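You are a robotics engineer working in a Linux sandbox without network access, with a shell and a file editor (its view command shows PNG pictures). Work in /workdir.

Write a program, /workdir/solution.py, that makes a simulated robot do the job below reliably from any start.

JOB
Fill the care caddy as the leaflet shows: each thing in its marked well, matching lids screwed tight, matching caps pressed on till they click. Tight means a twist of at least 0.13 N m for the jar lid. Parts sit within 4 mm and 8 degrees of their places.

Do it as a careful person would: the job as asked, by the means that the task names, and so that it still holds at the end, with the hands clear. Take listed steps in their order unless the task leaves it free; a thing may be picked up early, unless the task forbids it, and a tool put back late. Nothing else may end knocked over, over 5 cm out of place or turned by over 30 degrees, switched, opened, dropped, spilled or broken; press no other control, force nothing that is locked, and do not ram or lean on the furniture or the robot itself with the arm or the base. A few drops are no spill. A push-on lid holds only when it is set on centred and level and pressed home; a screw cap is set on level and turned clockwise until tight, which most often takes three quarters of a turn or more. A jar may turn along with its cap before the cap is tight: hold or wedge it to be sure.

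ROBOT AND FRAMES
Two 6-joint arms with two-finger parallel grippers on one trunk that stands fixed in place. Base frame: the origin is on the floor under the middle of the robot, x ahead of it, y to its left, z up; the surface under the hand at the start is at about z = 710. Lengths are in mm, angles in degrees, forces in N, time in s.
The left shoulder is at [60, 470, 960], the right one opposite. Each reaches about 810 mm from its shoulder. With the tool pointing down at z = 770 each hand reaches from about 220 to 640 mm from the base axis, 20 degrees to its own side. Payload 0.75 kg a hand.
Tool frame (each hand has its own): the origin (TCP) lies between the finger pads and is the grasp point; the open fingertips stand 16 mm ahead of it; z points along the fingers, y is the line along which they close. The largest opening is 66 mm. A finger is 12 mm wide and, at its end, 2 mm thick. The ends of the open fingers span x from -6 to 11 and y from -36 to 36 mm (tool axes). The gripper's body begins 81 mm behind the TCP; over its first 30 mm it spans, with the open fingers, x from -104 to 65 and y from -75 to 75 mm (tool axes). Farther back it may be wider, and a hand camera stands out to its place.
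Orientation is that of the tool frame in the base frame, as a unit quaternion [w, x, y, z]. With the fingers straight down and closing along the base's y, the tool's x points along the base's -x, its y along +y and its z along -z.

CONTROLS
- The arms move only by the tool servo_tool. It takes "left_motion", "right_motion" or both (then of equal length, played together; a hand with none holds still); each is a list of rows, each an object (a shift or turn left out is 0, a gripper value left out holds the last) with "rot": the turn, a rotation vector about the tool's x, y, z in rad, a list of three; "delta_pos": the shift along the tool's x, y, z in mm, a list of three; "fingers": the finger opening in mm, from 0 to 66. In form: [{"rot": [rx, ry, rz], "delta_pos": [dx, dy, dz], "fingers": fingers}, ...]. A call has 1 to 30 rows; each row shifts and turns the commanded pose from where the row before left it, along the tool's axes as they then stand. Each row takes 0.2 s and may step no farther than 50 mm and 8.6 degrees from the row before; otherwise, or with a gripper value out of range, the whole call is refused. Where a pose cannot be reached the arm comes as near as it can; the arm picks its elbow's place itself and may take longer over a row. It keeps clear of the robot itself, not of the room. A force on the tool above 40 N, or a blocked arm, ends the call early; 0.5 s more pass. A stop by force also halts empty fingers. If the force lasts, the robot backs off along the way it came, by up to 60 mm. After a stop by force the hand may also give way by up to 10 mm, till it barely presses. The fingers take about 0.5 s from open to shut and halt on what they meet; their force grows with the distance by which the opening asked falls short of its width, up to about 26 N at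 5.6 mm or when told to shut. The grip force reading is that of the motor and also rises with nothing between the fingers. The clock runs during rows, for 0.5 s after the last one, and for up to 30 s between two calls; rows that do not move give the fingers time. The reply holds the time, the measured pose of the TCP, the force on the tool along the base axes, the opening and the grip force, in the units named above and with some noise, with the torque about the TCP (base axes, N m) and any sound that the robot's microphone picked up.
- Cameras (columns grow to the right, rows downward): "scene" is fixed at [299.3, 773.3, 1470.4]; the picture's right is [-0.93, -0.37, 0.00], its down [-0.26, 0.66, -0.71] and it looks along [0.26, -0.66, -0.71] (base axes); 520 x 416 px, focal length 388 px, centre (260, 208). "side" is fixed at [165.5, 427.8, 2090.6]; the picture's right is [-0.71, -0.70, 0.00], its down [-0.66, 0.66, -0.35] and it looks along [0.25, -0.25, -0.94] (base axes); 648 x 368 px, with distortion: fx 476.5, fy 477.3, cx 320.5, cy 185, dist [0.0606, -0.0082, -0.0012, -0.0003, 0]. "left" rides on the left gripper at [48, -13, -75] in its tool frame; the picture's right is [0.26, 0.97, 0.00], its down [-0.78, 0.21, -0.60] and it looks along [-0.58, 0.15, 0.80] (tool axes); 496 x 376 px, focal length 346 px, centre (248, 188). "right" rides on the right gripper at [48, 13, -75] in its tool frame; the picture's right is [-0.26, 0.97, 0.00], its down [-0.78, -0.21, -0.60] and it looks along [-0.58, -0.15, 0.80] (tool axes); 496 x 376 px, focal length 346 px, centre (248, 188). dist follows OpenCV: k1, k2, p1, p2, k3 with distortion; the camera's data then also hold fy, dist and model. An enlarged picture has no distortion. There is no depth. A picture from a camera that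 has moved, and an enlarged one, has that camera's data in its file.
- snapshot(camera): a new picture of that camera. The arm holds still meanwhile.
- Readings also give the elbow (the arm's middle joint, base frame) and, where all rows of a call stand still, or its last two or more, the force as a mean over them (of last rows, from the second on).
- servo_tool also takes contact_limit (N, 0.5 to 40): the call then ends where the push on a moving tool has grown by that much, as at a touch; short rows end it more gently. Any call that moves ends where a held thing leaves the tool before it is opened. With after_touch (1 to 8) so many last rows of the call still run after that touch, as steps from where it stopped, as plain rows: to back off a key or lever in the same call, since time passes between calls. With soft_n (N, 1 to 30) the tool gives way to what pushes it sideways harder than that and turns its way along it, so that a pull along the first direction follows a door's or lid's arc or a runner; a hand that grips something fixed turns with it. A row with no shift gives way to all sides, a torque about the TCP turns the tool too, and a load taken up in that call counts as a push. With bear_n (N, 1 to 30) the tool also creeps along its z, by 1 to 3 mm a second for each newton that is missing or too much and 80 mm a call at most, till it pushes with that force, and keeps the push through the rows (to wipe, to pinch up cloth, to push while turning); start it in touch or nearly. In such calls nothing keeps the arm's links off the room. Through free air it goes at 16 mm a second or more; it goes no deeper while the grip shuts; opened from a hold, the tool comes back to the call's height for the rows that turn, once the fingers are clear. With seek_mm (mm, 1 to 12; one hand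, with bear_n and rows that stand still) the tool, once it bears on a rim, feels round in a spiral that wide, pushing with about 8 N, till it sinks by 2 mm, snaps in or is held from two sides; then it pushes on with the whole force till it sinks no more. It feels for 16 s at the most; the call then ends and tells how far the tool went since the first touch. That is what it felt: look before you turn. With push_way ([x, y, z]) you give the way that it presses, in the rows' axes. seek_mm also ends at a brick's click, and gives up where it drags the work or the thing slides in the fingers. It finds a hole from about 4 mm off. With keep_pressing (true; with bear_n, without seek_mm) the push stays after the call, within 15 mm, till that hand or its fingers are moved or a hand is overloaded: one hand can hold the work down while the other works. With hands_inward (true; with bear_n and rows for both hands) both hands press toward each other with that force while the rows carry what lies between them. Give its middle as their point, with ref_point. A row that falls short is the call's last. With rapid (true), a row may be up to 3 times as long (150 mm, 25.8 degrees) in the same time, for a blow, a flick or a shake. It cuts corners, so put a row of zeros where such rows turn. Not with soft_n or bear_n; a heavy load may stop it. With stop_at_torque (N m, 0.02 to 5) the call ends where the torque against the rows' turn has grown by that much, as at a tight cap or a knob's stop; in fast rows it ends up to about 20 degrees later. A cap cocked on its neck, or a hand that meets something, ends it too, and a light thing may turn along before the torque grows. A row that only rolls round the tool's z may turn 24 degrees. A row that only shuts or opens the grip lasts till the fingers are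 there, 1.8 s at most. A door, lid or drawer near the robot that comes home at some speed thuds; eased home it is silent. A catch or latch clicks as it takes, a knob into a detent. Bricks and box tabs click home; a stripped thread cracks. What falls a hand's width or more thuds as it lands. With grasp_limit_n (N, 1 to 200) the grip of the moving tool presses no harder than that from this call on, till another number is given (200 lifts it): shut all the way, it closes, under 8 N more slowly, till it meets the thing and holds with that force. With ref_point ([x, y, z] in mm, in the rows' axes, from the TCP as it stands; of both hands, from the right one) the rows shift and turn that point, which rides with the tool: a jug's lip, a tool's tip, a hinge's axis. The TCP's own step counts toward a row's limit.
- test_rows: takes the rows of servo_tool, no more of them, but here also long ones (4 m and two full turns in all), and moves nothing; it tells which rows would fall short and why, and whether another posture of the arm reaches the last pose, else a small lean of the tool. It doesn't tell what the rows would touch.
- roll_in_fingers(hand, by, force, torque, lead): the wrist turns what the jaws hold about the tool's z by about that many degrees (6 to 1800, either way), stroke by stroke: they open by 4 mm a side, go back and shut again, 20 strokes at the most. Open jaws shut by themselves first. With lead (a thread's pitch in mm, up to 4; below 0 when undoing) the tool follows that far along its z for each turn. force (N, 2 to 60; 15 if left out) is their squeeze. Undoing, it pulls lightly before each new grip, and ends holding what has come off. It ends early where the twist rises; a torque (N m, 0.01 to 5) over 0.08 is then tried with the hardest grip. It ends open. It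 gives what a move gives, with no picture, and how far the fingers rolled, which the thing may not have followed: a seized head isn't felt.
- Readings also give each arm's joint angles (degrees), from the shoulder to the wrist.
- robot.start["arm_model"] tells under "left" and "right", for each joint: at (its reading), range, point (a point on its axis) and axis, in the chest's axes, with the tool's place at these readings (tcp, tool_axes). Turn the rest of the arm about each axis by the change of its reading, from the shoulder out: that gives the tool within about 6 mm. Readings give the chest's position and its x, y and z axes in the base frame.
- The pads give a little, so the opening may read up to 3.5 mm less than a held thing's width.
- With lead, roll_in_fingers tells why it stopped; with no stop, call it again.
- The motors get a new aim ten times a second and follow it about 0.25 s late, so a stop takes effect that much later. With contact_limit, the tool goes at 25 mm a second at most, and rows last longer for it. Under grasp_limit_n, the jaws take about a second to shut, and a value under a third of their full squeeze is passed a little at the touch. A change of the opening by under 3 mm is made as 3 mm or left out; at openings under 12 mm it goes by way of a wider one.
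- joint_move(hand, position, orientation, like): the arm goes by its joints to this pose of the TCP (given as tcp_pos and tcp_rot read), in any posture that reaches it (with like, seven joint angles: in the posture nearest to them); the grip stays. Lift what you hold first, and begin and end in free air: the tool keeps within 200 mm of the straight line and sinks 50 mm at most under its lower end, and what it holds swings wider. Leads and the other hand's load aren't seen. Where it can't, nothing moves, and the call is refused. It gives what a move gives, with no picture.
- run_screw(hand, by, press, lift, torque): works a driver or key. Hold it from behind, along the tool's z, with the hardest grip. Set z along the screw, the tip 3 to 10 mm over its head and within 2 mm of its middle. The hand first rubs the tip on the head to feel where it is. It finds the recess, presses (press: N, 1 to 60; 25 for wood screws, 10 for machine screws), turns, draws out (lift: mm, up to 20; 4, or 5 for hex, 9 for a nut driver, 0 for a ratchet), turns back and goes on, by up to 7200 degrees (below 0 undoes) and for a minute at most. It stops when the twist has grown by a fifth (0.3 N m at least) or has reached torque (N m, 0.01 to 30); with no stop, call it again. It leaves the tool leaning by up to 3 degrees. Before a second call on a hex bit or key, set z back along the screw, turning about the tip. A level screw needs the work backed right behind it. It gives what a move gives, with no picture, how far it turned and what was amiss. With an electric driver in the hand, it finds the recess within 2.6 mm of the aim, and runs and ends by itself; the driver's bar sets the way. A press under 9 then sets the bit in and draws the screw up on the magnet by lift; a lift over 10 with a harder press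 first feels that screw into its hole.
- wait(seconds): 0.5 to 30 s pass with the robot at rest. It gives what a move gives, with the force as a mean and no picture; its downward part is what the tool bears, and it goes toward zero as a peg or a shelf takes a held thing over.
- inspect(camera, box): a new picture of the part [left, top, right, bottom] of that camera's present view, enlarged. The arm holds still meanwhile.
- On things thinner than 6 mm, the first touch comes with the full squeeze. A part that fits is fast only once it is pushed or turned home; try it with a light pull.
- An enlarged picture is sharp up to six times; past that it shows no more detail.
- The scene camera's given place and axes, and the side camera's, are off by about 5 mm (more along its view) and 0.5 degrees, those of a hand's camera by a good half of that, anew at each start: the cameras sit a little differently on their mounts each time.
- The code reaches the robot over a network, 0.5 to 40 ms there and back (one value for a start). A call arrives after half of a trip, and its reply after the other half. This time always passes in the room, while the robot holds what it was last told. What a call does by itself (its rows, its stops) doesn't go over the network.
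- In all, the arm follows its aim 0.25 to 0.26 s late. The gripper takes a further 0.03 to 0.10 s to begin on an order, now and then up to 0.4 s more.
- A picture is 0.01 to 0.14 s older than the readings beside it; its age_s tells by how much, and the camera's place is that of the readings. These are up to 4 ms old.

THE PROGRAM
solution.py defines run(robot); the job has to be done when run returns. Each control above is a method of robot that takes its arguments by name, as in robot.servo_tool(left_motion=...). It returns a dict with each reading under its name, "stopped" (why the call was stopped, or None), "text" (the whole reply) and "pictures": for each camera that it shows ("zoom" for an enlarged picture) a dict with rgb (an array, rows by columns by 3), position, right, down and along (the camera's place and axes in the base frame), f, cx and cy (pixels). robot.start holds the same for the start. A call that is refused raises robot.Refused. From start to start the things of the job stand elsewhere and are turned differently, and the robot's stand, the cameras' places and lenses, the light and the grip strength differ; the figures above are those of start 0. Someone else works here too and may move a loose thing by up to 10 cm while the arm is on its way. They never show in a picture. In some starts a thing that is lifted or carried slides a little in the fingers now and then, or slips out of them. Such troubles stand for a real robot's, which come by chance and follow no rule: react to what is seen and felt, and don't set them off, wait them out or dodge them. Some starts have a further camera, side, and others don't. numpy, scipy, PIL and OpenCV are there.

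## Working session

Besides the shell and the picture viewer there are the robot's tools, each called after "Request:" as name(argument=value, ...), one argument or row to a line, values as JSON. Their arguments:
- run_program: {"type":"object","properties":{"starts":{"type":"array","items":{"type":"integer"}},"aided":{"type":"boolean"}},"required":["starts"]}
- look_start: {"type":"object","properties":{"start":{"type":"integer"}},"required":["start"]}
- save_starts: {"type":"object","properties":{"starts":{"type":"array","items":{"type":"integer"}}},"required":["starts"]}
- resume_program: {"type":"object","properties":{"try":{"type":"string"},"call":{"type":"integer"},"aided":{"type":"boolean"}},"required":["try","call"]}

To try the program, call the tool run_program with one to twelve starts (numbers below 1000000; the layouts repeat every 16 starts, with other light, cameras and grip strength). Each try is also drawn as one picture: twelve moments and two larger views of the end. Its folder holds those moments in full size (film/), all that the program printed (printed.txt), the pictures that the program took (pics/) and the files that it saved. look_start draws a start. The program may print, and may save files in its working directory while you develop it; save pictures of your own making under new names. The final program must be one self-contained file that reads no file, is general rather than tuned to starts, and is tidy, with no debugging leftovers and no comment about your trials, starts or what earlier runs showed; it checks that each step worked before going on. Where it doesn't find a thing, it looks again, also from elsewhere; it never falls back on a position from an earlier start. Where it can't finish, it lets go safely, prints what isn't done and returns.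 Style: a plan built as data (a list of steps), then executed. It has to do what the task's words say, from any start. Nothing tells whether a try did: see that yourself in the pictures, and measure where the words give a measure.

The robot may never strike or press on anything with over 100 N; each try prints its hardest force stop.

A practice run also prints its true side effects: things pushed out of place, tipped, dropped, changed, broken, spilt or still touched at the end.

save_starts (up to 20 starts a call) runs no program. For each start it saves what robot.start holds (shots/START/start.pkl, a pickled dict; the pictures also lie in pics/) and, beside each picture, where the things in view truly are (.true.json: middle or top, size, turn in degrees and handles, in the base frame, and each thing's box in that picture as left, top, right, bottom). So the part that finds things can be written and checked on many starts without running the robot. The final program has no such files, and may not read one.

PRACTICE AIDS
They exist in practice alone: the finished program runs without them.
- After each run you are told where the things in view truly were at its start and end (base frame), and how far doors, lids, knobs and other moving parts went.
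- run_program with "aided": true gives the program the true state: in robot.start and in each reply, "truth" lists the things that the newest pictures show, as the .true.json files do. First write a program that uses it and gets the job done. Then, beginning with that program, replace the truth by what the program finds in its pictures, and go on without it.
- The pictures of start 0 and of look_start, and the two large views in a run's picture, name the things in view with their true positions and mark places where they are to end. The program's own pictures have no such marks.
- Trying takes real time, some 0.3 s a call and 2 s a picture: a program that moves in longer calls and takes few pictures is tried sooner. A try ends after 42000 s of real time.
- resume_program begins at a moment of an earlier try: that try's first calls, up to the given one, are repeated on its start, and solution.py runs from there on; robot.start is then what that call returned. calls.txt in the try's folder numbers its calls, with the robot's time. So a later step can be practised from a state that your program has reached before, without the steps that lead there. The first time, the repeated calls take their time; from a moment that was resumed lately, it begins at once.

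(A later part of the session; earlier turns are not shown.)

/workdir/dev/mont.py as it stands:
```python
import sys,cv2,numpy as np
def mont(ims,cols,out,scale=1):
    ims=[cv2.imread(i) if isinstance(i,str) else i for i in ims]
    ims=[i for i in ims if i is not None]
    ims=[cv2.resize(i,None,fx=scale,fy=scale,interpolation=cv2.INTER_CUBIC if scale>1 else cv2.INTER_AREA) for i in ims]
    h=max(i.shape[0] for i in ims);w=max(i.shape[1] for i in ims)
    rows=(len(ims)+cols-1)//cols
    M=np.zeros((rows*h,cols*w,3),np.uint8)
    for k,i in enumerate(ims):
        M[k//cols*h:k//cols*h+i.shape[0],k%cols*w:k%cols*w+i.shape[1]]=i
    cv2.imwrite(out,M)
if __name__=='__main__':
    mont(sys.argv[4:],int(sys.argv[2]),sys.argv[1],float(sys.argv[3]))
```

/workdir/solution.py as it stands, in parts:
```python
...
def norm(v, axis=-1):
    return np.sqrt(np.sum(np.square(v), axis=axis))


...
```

View /workdir/v/fin_a.png

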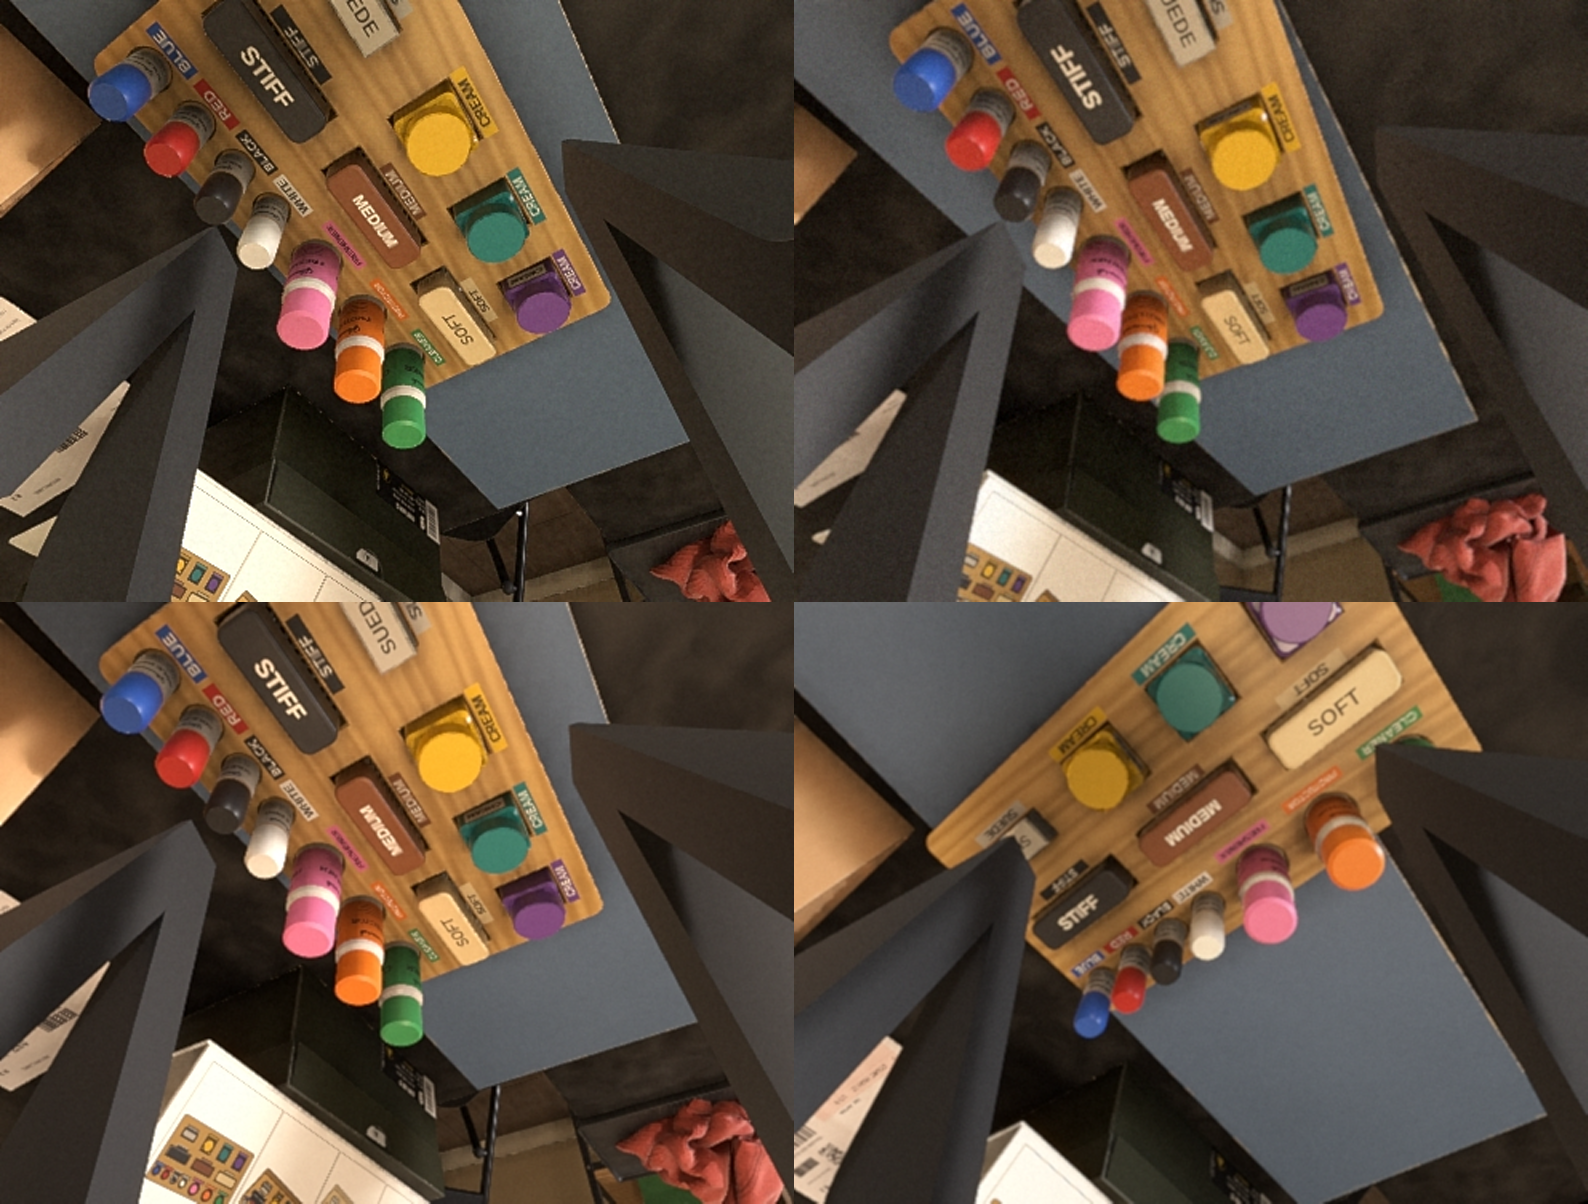

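View /workdir/v/fin_b.png

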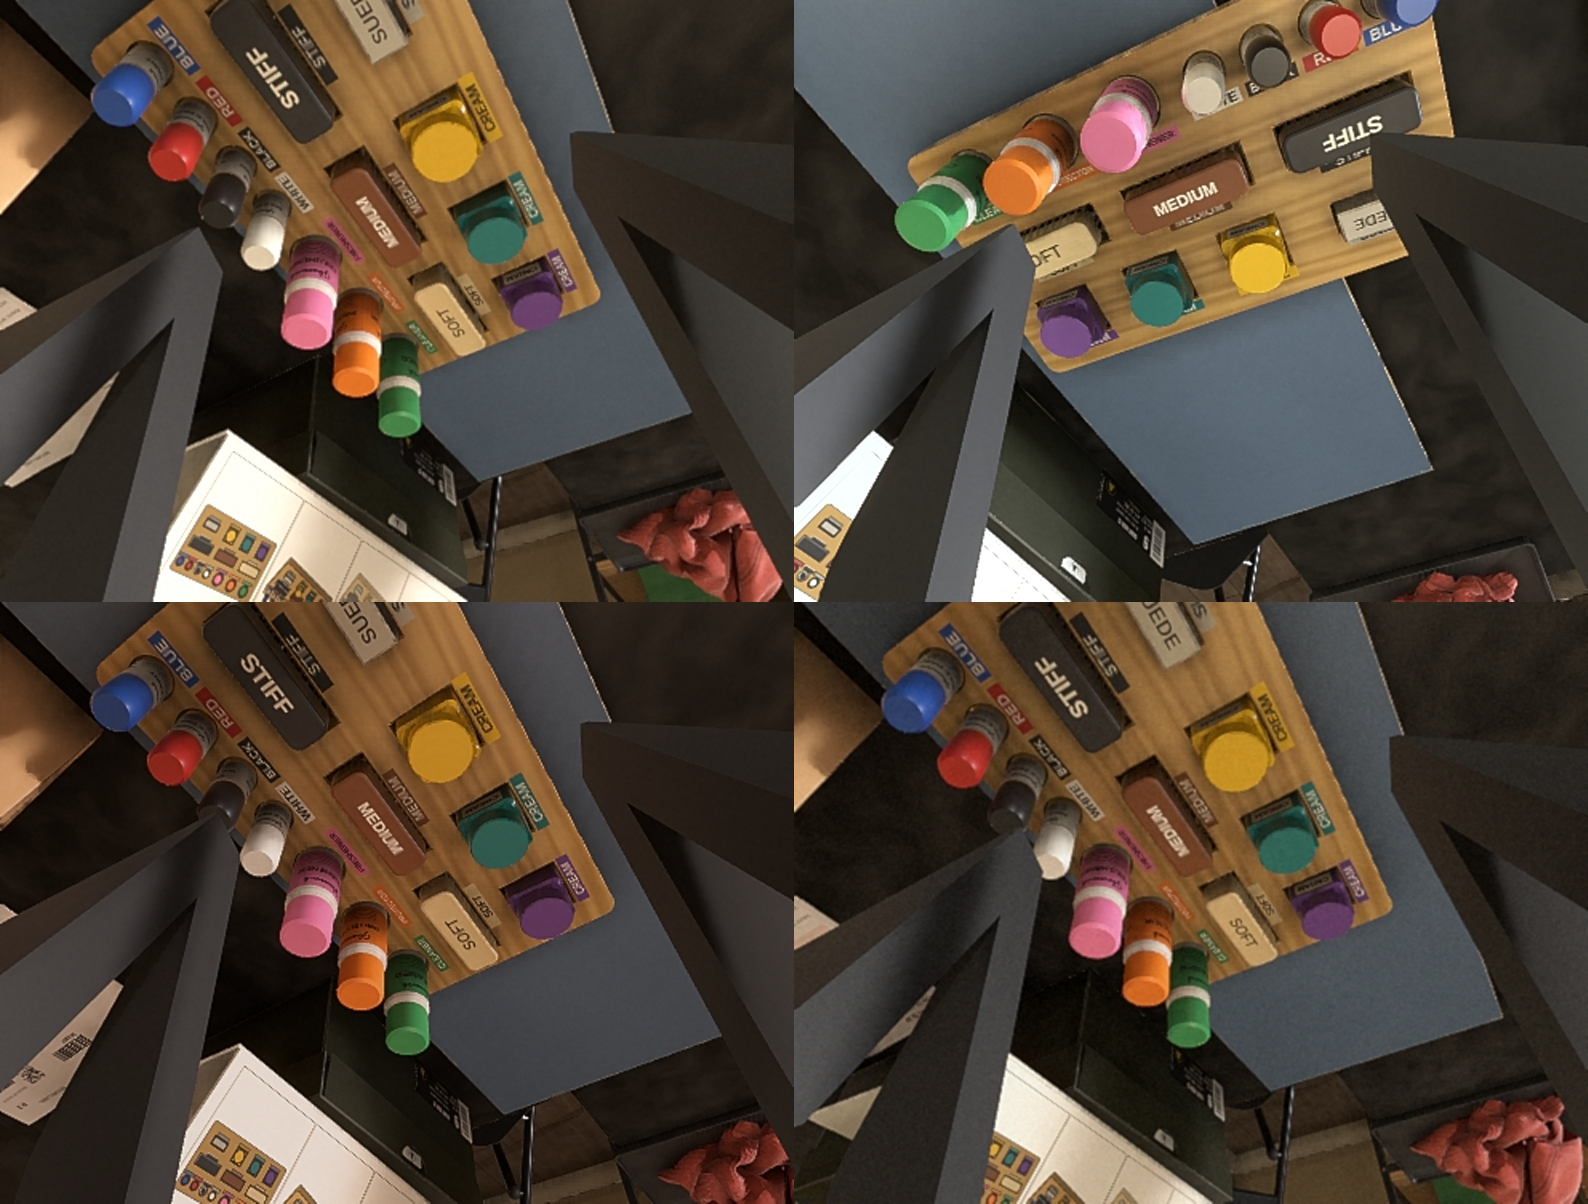

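Request:
run_program(
  starts=[308,309,310,311,312,313,314,315],
)

```text
start 308: the program ran to its end; ended at 1583 s after 1222 calls; force stops 0; side effects: none; picture: runs/044_start308/film.png
truly, at the start (base frame, mm): care caddy middle [514.0, 150.0, 730.0], turned -90.0 degrees; cleaner bottle middle [594.0, 450.0, 763.0], turned -90.0 degrees; protector bottle middle [620.0, 369.0, 763.0], turned 104.0 degrees; freshener bottle middle [594.0, 520.0, 763.0], turned -90.0 degrees; paint dauber middle [556.0, -65.0, 755.0], turned -104.0 degrees; paint dauber middle [600.0, -65.0, 755.0], turned -90.0 degrees; paint dauber middle [600.0, -230.0, 755.0], turned -90.0 degrees; paint dauber middle [600.0, -120.0, 755.0], turned -90.0 degrees; soft sneaker brush middle [398.0, 377.0, 736.0], turned 87.0 degrees; medium sneaker brush middle [388.0, 605.0, 723.0], turned 164.0 degrees; stiff sneaker brush middle [342.0, 487.0, 733.0], turned 123.0 degrees; cream jar middle [538.0, -150.0, 738.0], turned -90.0 degrees; cream jar middle [538.0, -225.0, 738.0], turned -90.0 degrees; cream jar middle [351.0, 74.0, 736.0], turned 11.0 degrees; suede eraser middle [494.0, -97.0, 735.0], turned 173.0 degrees; spray cap middle [520.0, 568.0, 727.0], turned -31.0 degrees
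truly, at the end (base frame, mm): care caddy middle [516.0, 149.0, 730.0], turned -90.0 degrees; cleaner bottle middle [588.0, 276.0, 771.0], turned -111.0 degrees; protector bottle middle [587.0, 218.0, 771.0], turned 94.0 degrees; freshener bottle middle [587.0, 161.0, 771.0], turned -142.0 degrees; paint dauber middle [586.0, 111.0, 763.0], turned -48.0 degrees; paint dauber middle [586.0, 74.0, 763.0], turned -61.0 degrees; paint dauber middle [586.0, 39.0, 763.0], turned -124.0 degrees; paint dauber middle [585.0, 3.0, 763.0], turned -68.0 degrees; soft sneaker brush middle [526.0, 257.0, 744.0], turned 89.0 degrees; medium sneaker brush middle [526.0, 148.0, 744.0], turned -91.0 degrees; stiff sneaker brush middle [525.0, 40.0, 744.0], turned -90.0 degrees; cream jar middle [465.0, 271.0, 746.0], turned -3.0 degrees; cream jar middle [465.0, 197.0, 746.0], turned -3.0 degrees; cream jar middle [464.0, 123.0, 746.0], turned -3.0 degrees; suede eraser middle [464.0, 38.0, 743.0], turned -90.0 degrees; spray cap middle [588.0, 276.0, 811.0], turned -143.0 degrees
The caddy is filled.

start 309: the program ran to its end; ended at 1607 s after 1261 calls; force stops 0; side effects: none; picture: runs/044_start309/film.png
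truly, at the start (base frame, mm): care caddy middle [514.0, 150.0, 730.0], turned -90.0 degrees; cleaner bottle middle [594.0, 450.0, 763.0], turned -90.0 degrees; protector bottle middle [609.0, 375.0, 763.0], turned 114.0 degrees; freshener bottle middle [594.0, 520.0, 763.0], turned -90.0 degrees; paint dauber middle [600.0, -175.0, 755.0], turned -90.0 degrees; paint dauber middle [609.0, -76.0, 755.0], turned -141.0 degrees; paint dauber middle [600.0, -230.0, 755.0], turned -90.0 degrees; paint dauber middle [600.0, -120.0, 755.0], turned -90.0 degrees; soft sneaker brush middle [421.0, 375.0, 736.0], turned 114.0 degrees; medium sneaker brush middle [397.0, 587.0, 733.0], turned 51.0 degrees; stiff sneaker brush middle [371.0, 463.0, 736.0], turned 152.0 degrees; cream jar middle [538.0, -150.0, 738.0], turned -90.0 degrees; cream jar middle [538.0, -225.0, 738.0], turned -90.0 degrees; cream jar middle [538.0, -75.0, 738.0], turned -90.0 degrees; suede eraser middle [395.0, -192.0, 735.0], turned 29.0 degrees; spray cap middle [527.0, 545.0, 729.0], turned -22.0 degrees
truly, at the end (base frame, mm): care caddy middle [517.0, 151.0, 730.0], turned -90.0 degrees; cleaner bottle middle [589.0, 279.0, 771.0], turned -111.0 degrees; protector bottle middle [588.0, 221.0, 771.0], turned 107.0 degrees; freshener bottle middle [588.0, 163.0, 771.0], turned -150.0 degrees; paint dauber middle [588.0, 112.0, 763.0], turned -5.0 degrees; paint dauber middle [588.0, 76.0, 763.0], turned -130.0 degrees; paint dauber middle [587.0, 41.0, 763.0], turned -10.0 degrees; paint dauber middle [587.0, 5.0, 763.0], turned -70.0 degrees; soft sneaker brush middle [528.0, 259.0, 744.0], turned 90.0 degrees; medium sneaker brush middle [527.0, 151.0, 744.0], turned -90.0 degrees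; stiff sneaker brush middle [526.0, 43.0, 744.0], turned -91.0 degrees; cream jar middle [466.0, 274.0, 746.0], turned -3.0 degrees; cream jar middle [466.0, 200.0, 746.0], turned -3.0 degrees; cream jar middle [465.0, 126.0, 746.0], turned -4.0 degrees; suede eraser middle [465.0, 40.0, 743.0], turned -90.0 degrees; spray cap middle [589.0, 279.0, 811.0], turned -53.0 degrees
The caddy is filled.

start 310: the program ran to its end; ended at 1534 s after 1169 calls; force stops 0; side effects: none; picture: runs/044_start310/film.png
truly, at the start (base frame, mm): care caddy middle [514.0, 0.0, 730.0], turned -90.0 degrees; cleaner bottle middle [377.0, 68.0, 763.0], turned 178.0 degrees; protector bottle middle [469.0, 290.0, 763.0], turned -46.0 degrees; freshener bottle middle [594.0, 370.0, 763.0], turned -90.0 degrees; paint dauber middle [589.0, -261.0, 755.0], turned 95.0 degrees; paint dauber middle [627.0, -274.0, 755.0], turned 88.0 degrees; paint dauber middle [600.0, -380.0, 755.0], turned -90.0 degrees; paint dauber middle [550.0, -245.0, 755.0], turned 100.0 degrees; soft sneaker brush middle [437.0, 230.0, 736.0], turned 0.0 degrees; medium sneaker brush middle [414.0, 434.0, 734.0], turned 106.0 degrees; stiff sneaker brush middle [382.0, 297.0, 736.0], turned 159.0 degrees; cream jar middle [538.0, -300.0, 738.0], turned -90.0 degrees; cream jar middle [504.0, -419.0, 737.0], turned 71.0 degrees; cream jar middle [349.0, -7.0, 736.0], turned -42.0 degrees; suede eraser middle [372.0, -246.0, 735.0], turned 67.0 degrees; spray cap middle [490.0, 427.0, 723.0], turned 52.0 degrees
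truly, at the end (base frame, mm): care caddy middle [516.0, 1.0, 730.0], turned -90.0 degrees; cleaner bottle middle [588.0, 128.0, 771.0], turned -154.0 degrees; protector bottle middle [587.0, 70.0, 771.0], turned 21.0 degrees; freshener bottle middle [587.0, 12.0, 771.0], turned -18.0 degrees; paint dauber middle [587.0, -38.0, 763.0], turned 158.0 degrees; paint dauber middle [587.0, -73.0, 763.0], turned 125.0 degrees; paint dauber middle [585.0, -109.0, 763.0], turned -56.0 degrees; paint dauber middle [586.0, -147.0, 763.0], turned 119.0 degrees; soft sneaker brush middle [527.0, 109.0, 744.0], turned -90.0 degrees; medium sneaker brush middle [525.0, 0.0, 744.0], turned -91.0 degrees; stiff sneaker brush middle [525.0, -107.0, 744.0], turned 90.0 degrees; cream jar middle [466.0, 123.0, 746.0], turned -93.0 degrees; cream jar middle [465.0, 49.0, 746.0], turned -93.0 degrees; cream jar middle [464.0, -25.0, 746.0], turned -4.0 degrees; suede eraser middle [464.0, -111.0, 743.0], turned 89.0 degrees; spray cap middle [588.0, 128.0, 811.0], turned 103.0 degrees
The caddy is filled.

start 311: the program ran to its end; ended at 1600 s after 1252 calls; force stops 0; side effects: none; picture: runs/044_start311/film.png
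truly, at the start (base frame, mm): care caddy middle [514.0, 0.0, 730.0], turned -90.0 degrees; cleaner bottle middle [594.0, 300.0, 763.0], turned -90.0 degrees; protector bottle middle [655.0, -83.0, 757.0], turned 180.0 degrees; freshener bottle middle [594.0, 370.0, 763.0], turned -90.0 degrees; paint dauber middle [600.0, -325.0, 755.0], turned -90.0 degrees; paint dauber middle [602.0, -198.0, 755.0], turned -7.0 degrees; paint dauber middle [511.0, -335.0, 755.0], turned 100.0 degrees; paint dauber middle [611.0, -273.0, 755.0], turned 117.0 degrees; soft sneaker brush middle [412.0, 225.0, 736.0], turned 9.0 degrees; medium sneaker brush middle [446.0, 458.0, 730.0], turned -52.0 degrees; stiff sneaker brush middle [336.0, 338.0, 733.0], turned 37.0 degrees; cream jar middle [520.0, -263.0, 738.0], turned -2.0 degrees; cream jar middle [518.0, -427.0, 736.0], turned -12.0 degrees; cream jar middle [454.0, -219.0, 738.0], turned -114.0 degrees; suede eraser middle [373.0, -372.0, 735.0], turned -141.0 degrees; spray cap middle [527.0, 370.0, 729.0], turned -90.0 degrees
truly, at the end (base frame, mm): care caddy middle [516.0, 0.0, 730.0], turned -91.0 degrees; cleaner bottle middle [588.0, 127.0, 771.0], turned -118.0 degrees; protector bottle middle [587.0, 69.0, 771.0], turned 50.0 degrees; freshener bottle middle [586.0, 12.0, 771.0], turned -21.0 degrees; paint dauber middle [586.0, -38.0, 763.0], turned -83.0 degrees; paint dauber middle [586.0, -75.0, 763.0], turned 2.0 degrees; paint dauber middle [585.0, -110.0, 763.0], turned 108.0 degrees; paint dauber middle [585.0, -146.0, 763.0], turned 153.0 degrees; soft sneaker brush middle [526.0, 107.0, 744.0], turned -90.0 degrees; medium sneaker brush middle [525.0, -1.0, 744.0], turned 90.0 degrees; stiff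 sneaker brush middle [523.0, -109.0, 744.0], turned -91.0 degrees; cream jar middle [465.0, 122.0, 746.0], turned 87.0 degrees; cream jar middle [464.0, 48.0, 746.0], turned 176.0 degrees; cream jar middle [464.0, -26.0, 746.0], turned -94.0 degrees; suede eraser middle [463.0, -111.0, 743.0], turned -91.0 degrees; spray cap middle [588.0, 127.0, 811.0], turned -107.0 degrees
The caddy is filled.

start 312: the program ran to its end; ended at 1611 s after 1215 calls; force stops 0; side effects: none; picture: runs/044_start312/film.png
truly, at the start (base frame, mm): care caddy middle [514.0, 50.0, 730.0], turned -90.0 degrees; cleaner bottle middle [466.0, 406.0, 763.0], turned -24.0 degrees; protector bottle middle [549.0, 347.0, 763.0], turned -144.0 degrees; freshener bottle middle [594.0, 420.0, 763.0], turned -90.0 degrees; paint dauber middle [600.0, -275.0, 755.0], turned -90.0 degrees; paint dauber middle [600.0, -165.0, 755.0], turned -90.0 degrees; paint dauber middle [600.0, -330.0, 755.0], turned -90.0 degrees; paint dauber middle [593.0, -201.0, 755.0], turned -5.0 degrees; soft sneaker brush middle [419.0, 274.0, 736.0], turned -149.0 degrees; medium sneaker brush middle [339.0, 369.0, 733.0], turned -29.0 degrees; stiff sneaker brush middle [437.0, 350.0, 736.0], turned 0.0 degrees; cream jar middle [538.0, -250.0, 738.0], turned -90.0 degrees; cream jar middle [538.0, -325.0, 738.0], turned -90.0 degrees; cream jar middle [525.0, -168.0, 738.0], turned 111.0 degrees; suede eraser middle [433.0, -380.0, 732.0], turned -93.0 degrees; spray cap middle [532.0, 448.0, 729.0], turned 21.0 degrees
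truly, at the end (base frame, mm): care caddy middle [515.0, 50.0, 730.0], turned -91.0 degrees; cleaner bottle middle [587.0, 176.0, 771.0], turned -45.0 degrees; protector bottle middle [587.0, 119.0, 771.0], turned -145.0 degrees; freshener bottle middle [586.0, 61.0, 771.0], turned -150.0 degrees; paint dauber middle [585.0, 12.0, 763.0], turned -34.0 degrees; paint dauber middle [585.0, -24.0, 763.0], turned -27.0 degrees; paint dauber middle [584.0, -61.0, 763.0], turned -66.0 degrees; paint dauber middle [585.0, -97.0, 763.0], turned 7.0 degrees; soft sneaker brush middle [526.0, 158.0, 744.0], turned 89.0 degrees; medium sneaker brush middle [525.0, 49.0, 744.0], turned 89.0 degrees; stiff sneaker brush middle [524.0, -58.0, 744.0], turned -91.0 degrees; cream jar middle [465.0, 172.0, 746.0], turned -3.0 degrees; cream jar middle [464.0, 98.0, 746.0], turned -94.0 degrees; cream jar middle [463.0, 24.0, 746.0], turned 176.0 degrees; suede eraser middle [462.0, -62.0, 743.0], turned 89.0 degrees; spray cap middle [587.0, 176.0, 811.0], turned -11.0 degrees
stiff brush: the fingers missed it
stiff brush: the stiff brush is not where it was
The caddy is filled.

start 313: the program ran to its end; ended at 1680 s after 1281 calls; force stops 0; side effects: none; picture: runs/044_start313/film.png
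truly, at the start (base frame, mm): care caddy middle [495.0, 136.0, 730.0], turned -88.0 degrees; cleaner bottle middle [490.0, 517.0, 763.0], turned 51.0 degrees; protector bottle middle [609.0, 387.0, 763.0], turned 108.0 degrees; freshener bottle middle [521.0, 642.0, 727.0], turned 180.0 degrees; paint dauber middle [600.0, -175.0, 755.0], turned -90.0 degrees; paint dauber middle [600.0, -65.0, 755.0], turned -90.0 degrees; paint dauber middle [600.0, -230.0, 755.0], turned -90.0 degrees; paint dauber middle [625.0, -114.0, 755.0], turned 24.0 degrees; soft sneaker brush middle [437.0, 380.0, 736.0], turned 0.0 degrees; medium sneaker brush middle [382.0, 502.0, 736.0], turned 88.0 degrees; stiff sneaker brush middle [312.0, 416.0, 723.0], turned 59.0 degrees; cream jar middle [534.0, -161.0, 738.0], turned -157.0 degrees; cream jar middle [538.0, -225.0, 738.0], turned -90.0 degrees; cream jar middle [538.0, -75.0, 738.0], turned -90.0 degrees; suede eraser middle [431.0, -164.0, 735.0], turned 58.0 degrees; spray cap middle [556.0, 507.0, 729.0], turned 163.0 degrees
truly, at the end (base frame, mm): care caddy middle [497.0, 135.0, 730.0], turned -88.0 degrees; cleaner bottle middle [563.0, 265.0, 771.0], turned 20.0 degrees; protector bottle middle [565.0, 207.0, 771.0], turned 158.0 degrees; freshener bottle middle [567.0, 149.0, 771.0], turned 69.0 degrees; paint dauber middle [569.0, 99.0, 763.0], turned -13.0 degrees; paint dauber middle [568.0, 64.0, 763.0], turned -67.0 degrees; paint dauber middle [571.0, 27.0, 763.0], turned -113.0 degrees; paint dauber middle [570.0, -8.0, 763.0], turned 44.0 degrees; soft sneaker brush middle [504.0, 243.0, 744.0], turned -88.0 degrees; medium sneaker brush middle [506.0, 135.0, 744.0], turned -88.0 degrees; stiff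 sneaker brush middle [509.0, 27.0, 744.0], turned -90.0 degrees; cream jar middle [441.0, 256.0, 746.0], turned -91.0 degrees; cream jar middle [443.0, 182.0, 746.0], turned -1.0 degrees; cream jar middle [446.0, 108.0, 746.0], turned -91.0 degrees; suede eraser middle [448.0, 22.0, 743.0], turned 92.0 degrees; spray cap middle [563.0, 265.0, 811.0], turned 137.0 degrees
The caddy is filled.

start 314: the program ran to its end; ended at 1526 s after 1189 calls; force stops 0; side effects: none; picture: runs/044_start314/film.png
truly, at the start (base frame, mm): care caddy middle [514.0, 0.0, 730.0], turned -90.0 degrees; cleaner bottle middle [594.0, 300.0, 763.0], turned -90.0 degrees; protector bottle middle [607.0, 248.0, 763.0], turned -97.0 degrees; freshener bottle middle [594.0, 370.0, 763.0], turned -90.0 degrees; paint dauber middle [600.0, -325.0, 755.0], turned -90.0 degrees; paint dauber middle [588.0, -219.0, 755.0], turned 122.0 degrees; paint dauber middle [600.0, -380.0, 755.0], turned -90.0 degrees; paint dauber middle [600.0, -270.0, 755.0], turned -90.0 degrees; soft sneaker brush middle [441.0, 211.0, 736.0], turned -176.0 degrees; medium sneaker brush middle [448.0, 470.0, 730.0], turned -42.0 degrees; stiff sneaker brush middle [455.0, 350.0, 736.0], turned -51.0 degrees; cream jar middle [538.0, -300.0, 738.0], turned -90.0 degrees; cream jar middle [538.0, -375.0, 738.0], turned -90.0 degrees; cream jar middle [538.0, -225.0, 738.0], turned -90.0 degrees; suede eraser middle [436.0, -311.0, 735.0], turned -2.0 degrees; spray cap middle [527.0, 370.0, 729.0], turned -90.0 degrees
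truly, at the end (base frame, mm): care caddy middle [515.0, 0.0, 730.0], turned -90.0 degrees; cleaner bottle middle [586.0, 128.0, 771.0], turned -68.0 degrees; protector bottle middle [586.0, 69.0, 771.0], turned -135.0 degrees; freshener bottle middle [585.0, 12.0, 771.0], turned -24.0 degrees; paint dauber middle [586.0, -38.0, 763.0], turned -59.0 degrees; paint dauber middle [585.0, -74.0, 763.0], turned 153.0 degrees; paint dauber middle [584.0, -110.0, 763.0], turned -60.0 degrees; paint dauber middle [584.0, -147.0, 763.0], turned -57.0 degrees; soft sneaker brush middle [524.0, 108.0, 744.0], turned 90.0 degrees; medium sneaker brush middle [525.0, 0.0, 744.0], turned 90.0 degrees; stiff sneaker brush middle [524.0, -107.0, 744.0], turned -89.0 degrees; cream jar middle [464.0, 123.0, 746.0], turned -3.0 degrees; cream jar middle [463.0, 49.0, 746.0], turned -93.0 degrees; cream jar middle [463.0, -25.0, 746.0], turned -3.0 degrees; suede eraser middle [463.0, -111.0, 743.0], turned 90.0 degrees; spray cap middle [586.0, 128.0, 811.0], turned -106.0 degrees
purple lid: the purple lid is not where it was
The caddy is filled.

start 315: the program ran to its end; ended at 1577 s after 1220 calls; force stops 0; side effects: none; picture: runs/044_start315/film.png
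truly, at the start (base frame, mm): care caddy middle [514.0, 50.0, 730.0], turned -90.0 degrees; cleaner bottle middle [525.0, 479.0, 757.0], turned -159.0 degrees; protector bottle middle [594.0, 280.0, 763.0], turned -90.0 degrees; freshener bottle middle [594.0, 420.0, 763.0], turned -90.0 degrees; paint dauber middle [543.0, -191.0, 755.0], turned -51.0 degrees; paint dauber middle [588.0, -258.0, 755.0], turned -177.0 degrees; paint dauber middle [600.0, -330.0, 755.0], turned -90.0 degrees; paint dauber middle [600.0, -220.0, 755.0], turned -90.0 degrees; soft sneaker brush middle [410.0, 280.0, 736.0], turned -41.0 degrees; medium sneaker brush middle [409.0, 533.0, 730.0], turned 10.0 degrees; stiff sneaker brush middle [320.0, 403.0, 723.0], turned -105.0 degrees; cream jar middle [538.0, -250.0, 738.0], turned -90.0 degrees; cream jar middle [538.0, -325.0, 738.0], turned -90.0 degrees; cream jar middle [492.0, -179.0, 738.0], turned -1.0 degrees; suede eraser middle [415.0, -454.0, 729.0], turned 141.0 degrees; spray cap middle [621.0, 359.0, 729.0], turned -84.0 degrees
truly, at the end (base frame, mm): care caddy middle [515.0, 50.0, 730.0], turned -91.0 degrees; cleaner bottle middle [586.0, 176.0, 771.0], turned 164.0 degrees; protector bottle middle [586.0, 119.0, 771.0], turned -82.0 degrees; freshener bottle middle [586.0, 61.0, 771.0], turned -121.0 degrees; paint dauber middle [585.0, 11.0, 763.0], turned 27.0 degrees; paint dauber middle [584.0, -25.0, 763.0], turned -176.0 degrees; paint dauber middle [583.0, -61.0, 763.0], turned -66.0 degrees; paint dauber middle [583.0, -97.0, 763.0], turned -70.0 degrees; soft sneaker brush middle [525.0, 157.0, 744.0], turned -91.0 degrees; medium sneaker brush middle [524.0, 49.0, 744.0], turned 89.0 degrees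; stiff sneaker brush middle [523.0, -58.0, 744.0], turned 89.0 degrees; cream jar middle [464.0, 172.0, 746.0], turned -4.0 degrees; cream jar middle [463.0, 98.0, 746.0], turned -4.0 degrees; cream jar middle [462.0, 24.0, 746.0], turned 86.0 degrees; suede eraser middle [462.0, -62.0, 743.0], turned -91.0 degrees; spray cap middle [586.0, 176.0, 811.0], turned -113.0 degrees
yellow jar: the right arm was stopped: stopped in row 1 (right hand): the held thing left the tool; the commanded pose is now the measured one
The caddy is filled.
```

```bash
cd /workdir; cmp solution.py runs/044_start315/solution.py && echo same; f=""; for s in 308 309 310 311 312 313 314 315; do p=$(ls runs/044_start$s/pics/*.png | sort -t/ -k4 -n | tail -1); f="$f $p"; done; set -- $f; python3 dev/mont.py v/fin_c.png 2 1.6 $1 $2 $3 $4; python3 dev/mont.py v/fin_d.png 2 1.6 $5 $6 $7 $8
python3 - <<'E'
import numpy as np
# true end positions as reported: caddy x,y,yaw; bottles, daubers, brushes, jars, eraser
D={
300:"516 0 -90 588 127 587 69 586 10 586 -39 586 -75 586 -111 586 -147 525 108 526 -1 524 -108 465 122 464 48 464 -26 463 -112",
301:"528 45 -96 611 165 604 107 599 51 594 1 590 -35 586 -71 583 -107 548 152 536 45 527 -63 488 172 481 98 474 25 466 -61",
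302:"515 50 -90 585 178 586 119 585 61 585 12 584 -25 584 -60 584 -96 524 158 524 49 523 -58 463 172 463 98 462 24 462 -61",
303:"460 -93 3 329 -31 387 -27 445 -24 495 -20 530 -19 567 -16 603 -14 353 -90 461 -84 567 -77 342 -152 416 -147 489 -143 575 -139",
304:"516 50 -90 587 177 587 119 586 61 586 11 586 -24 586 -61 586 -97 526 157 526 49 524 -59 465 172 464 98 464 24 464 -62",
305:"434 -12 174 555 -94 498 -88 439 -83 390 -77 354 -73 319 -70 283 -66 543 -30 434 -20 327 -9 561 28 487 36 413 43 328 51",
306:"516 0 -91 588 127 587 69 586 11 585 -39 586 -74 585 -110 585 -146 526 107 524 0 524 -109 465 122 464 49 464 -25 463 -112",
307:"516 50 -90 588 178 587 119 587 62 586 12 586 -24 586 -60 585 -96 526 159 526 50 525 -59 465 173 465 99 464 25 463 -62",
308:"516 149 -90 588 276 587 218 587 161 586 111 586 74 586 39 585 3 526 257 526 148 525 40 465 271 465 197 464 123 464 38",
309:"517 151 -90 589 279 588 221 588 163 588 112 588 76 587 41 587 5 528 259 527 151 526 43 466 274 466 200 465 126 465 40",
310:"516 1 -90 588 128 587 70 587 12 587 -38 587 -73 585 -109 586 -147 527 109 525 0 525 -107 466 123 465 49 464 -25 464 -111",
311:"516 0 -91 588 127 587 69 586 12 586 -38 586 -75 585 -110 585 -146 526 107 525 -1 523 -109 465 122 464 48 464 -26 463 -111",
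312:"515 50 -91 587 176 587 119 586 61 585 12 585 -24 584 -61 585 -97 526 158 525 49 524 -58 465 172 464 98 463 24 462 -62",
313:"497 135 -88 563 265 565 207 567 149 569 99 568 64 571 27 570 -8 504 243 506 135 509 27 441 256 443 182 446 108 448 22",
314:"515 0 -90 586 128 586 69 585 12 586 -38 585 -74 584 -110 584 -147 524 108 525 0 524 -107 464 123 463 49 463 -25 463 -111",
315:"515 50 -91 586 176 586 119 586 61 585 11 584 -25 583 -61 583 -97 525 157 524 49 523 -58 464 172 463 98 462 24 462 -62"}
W=np.array([(-128,70),(-70,70),(-12,70),(38,70),(74,70),(110,70),(146,70),(-108,9),(0,9),(108,9),(-122,-52),(-48,-52),(26,-52),(112,-52)])
for s,t in D.items():
    v=np.array(t.split(),float);a=np.radians(v[2]);R=np.array([[np.cos(a),-np.sin(a)],[np.sin(a),np.cos(a)]])
    print(s,'worst offset from its well %.1f mm'%np.linalg.norm(v[3:].reshape(-1,2)-v[:2]-W@R.T,axis=1).max())
E
sed -n 1,200p dev/off.py | head -60
```

```text
same
300 worst offset from its well 2.2 mm
301 worst offset from its well 1.4 mm
302 worst offset from its well 1.4 mm
303 worst offset from its well 1.7 mm
304 worst offset from its well 1.4 mm
305 worst offset from its well 3.4 mm
306 worst offset from its well 2.0 mm
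307 worst offset from its well 2.0 mm
308 worst offset from its well 2.2 mm
309 worst offset from its well 2.0 mm
310 worst offset from its well 2.2 mm
311 worst offset from its well 2.0 mm
312 worst offset from its well 2.6 mm
313 worst offset from its well 2.1 mm
314 worst offset from its well 1.4 mm
315 worst offset from its well 1.4 mm
import sys,pickle,time,json,glob,os
sys.path.insert(0,'/workdir/dev')
from sol import *
from mont import mont
np.set_printoptions(precision=2, suppress=True, linewidth=170)
class Fake:
    def __init__(s,start): s.start=start
def load(n):
    run=f'011_start{n}' if n<8 else f'012_start{n}'
    start,log,state=pickle.load(open(f'/workdir/runs/{run}/log.pkl','rb'))
    r=Fake(start);arms=[Arm(r,'left'),Arm(r,'right')];views=[];cal=Calibration(arms);cal.state=state
    for side,q,w,pic,tag in log:
        a=arms[side=='right'];a.q=q;a.width=w;views.append(View(pic,a));views[-1].tag=tag
    for a in arms: cal.balance(a,[v for v in views if v.arm is a and v.tag=='cal'])
    for v in views: v.develop()
    return r,arms,cal,views
def truth(n):
    out={}
    for f in sorted(glob.glob(f'/workdir/shots/{n}/pics/*.true.json')):
        for t in json.load(open(f))['things']:
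            out[(t['name'],tuple(t.get('centre',t.get('top'))))]=t
    return list(out.values())
_r=None
def stored(f):
    """world, thing, view, record of a pickled overlay"""
    global _r
    _r=_r or Fake(pickle.load(open('/workdir/shots/0/start.pkl','rb')));arms=[Arm(_r,'left'),Arm(_r,'right')];cal=Calibration(arms)
    d=pickle.load(open(f,'rb'));cal.state=d['state'];a=arms[d['side']=='right'];a.q=d['q'];a.width=d['width'];a.given_mount=d['given'];a.gain=d.get('gain',np.ones(3));a.grip=d['grip']
    w=World(cal);w.mat=d['mat']
    for k,T in d['things'].items(): w.things[k].T=T
    return w,w.things[d['name']],View(dict(rgb=d['rgb'],f=d['f'],cx=d['centre'][0]+.5,cy=d['centre'][1]+.5),a),d
def survey(run):
    """arms, calibration and the first views of a run, from its saved pictures"""
    global _r
    from PIL import Image
    _r=_r or Fake(pickle.load(open('/workdir/shots/0/start.pkl','rb')));arms=[Arm(_r,'left'),Arm(_r,'right')];cal=Calibration(arms)
    d=pickle.load(open(min(glob.glob(f'{run}/state*.pkl'),key=lambda f:int(f.split('state')[-1][:-4])),'rb'))
    for a,x in zip(arms,d['arms']): a.given_mount=x[2]
    lines=open(f'{run}/log.txt').read().split('] find ')[0].splitlines()
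    n=sum(' caddy ' in l for l in lines)
    files=sorted((f for f in glob.glob(f'{run}/pics/*.json') if not f.endswith('true.json') and '/000_' not in f),key=lambda f:int(os.path.basename(f).split('_')[0]))
    last=[l for l in lines if ' caddy ' in l][-1]; place=np.array([float(x) for x in last.split('[')[-1].strip(' ]').split()])
    recs=[]
    for f in files[:n]:
        p=json.load(open(f));p['rgb']=np.array(Image.open(f[:-4]+'png').convert('RGB'));a=arms['right' in os.path.basename(f)]
        recs.append((a,a.joints_for(camera_pose(p)@inverse(a.given_mount))[0],p))
    cal.state=np.r_[d['state'][:30],place];views=[]
    for a,q,p in recs: a.q=q;a.width=66;views.append(View(p,a))
    for a in arms:
        mine=[v for v in views if v.arm is a]
        for k,v in enumerate(mine): v.tag='cal' if k<(9 if a.side=='left' else 8) else 'wide'
        cal.balance(a,[v for v in mine if v.tag=='cal'])
    for v in views: v.develop()
    return arms,cal,views,d
def state(run,call):
    """world and arms of a saved state"""
    global _r
    _r=_r or Fake(pickle.load(open('/workdir/shots/0/start.pkl','rb')));arms=[Arm(_r,'left'),Arm(_r,'right')];cal=Calibration(arms)
    d=pickle.load(open(f'/workdir/runs/{run}/state{call}.pkl','rb'));cal.state=d['state'];w=World(cal);w.mat=d['mat']
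    for k,(T,done) in d['things'].items(): t=w.things[k];t.T=T;t.done=t.placed=done
```

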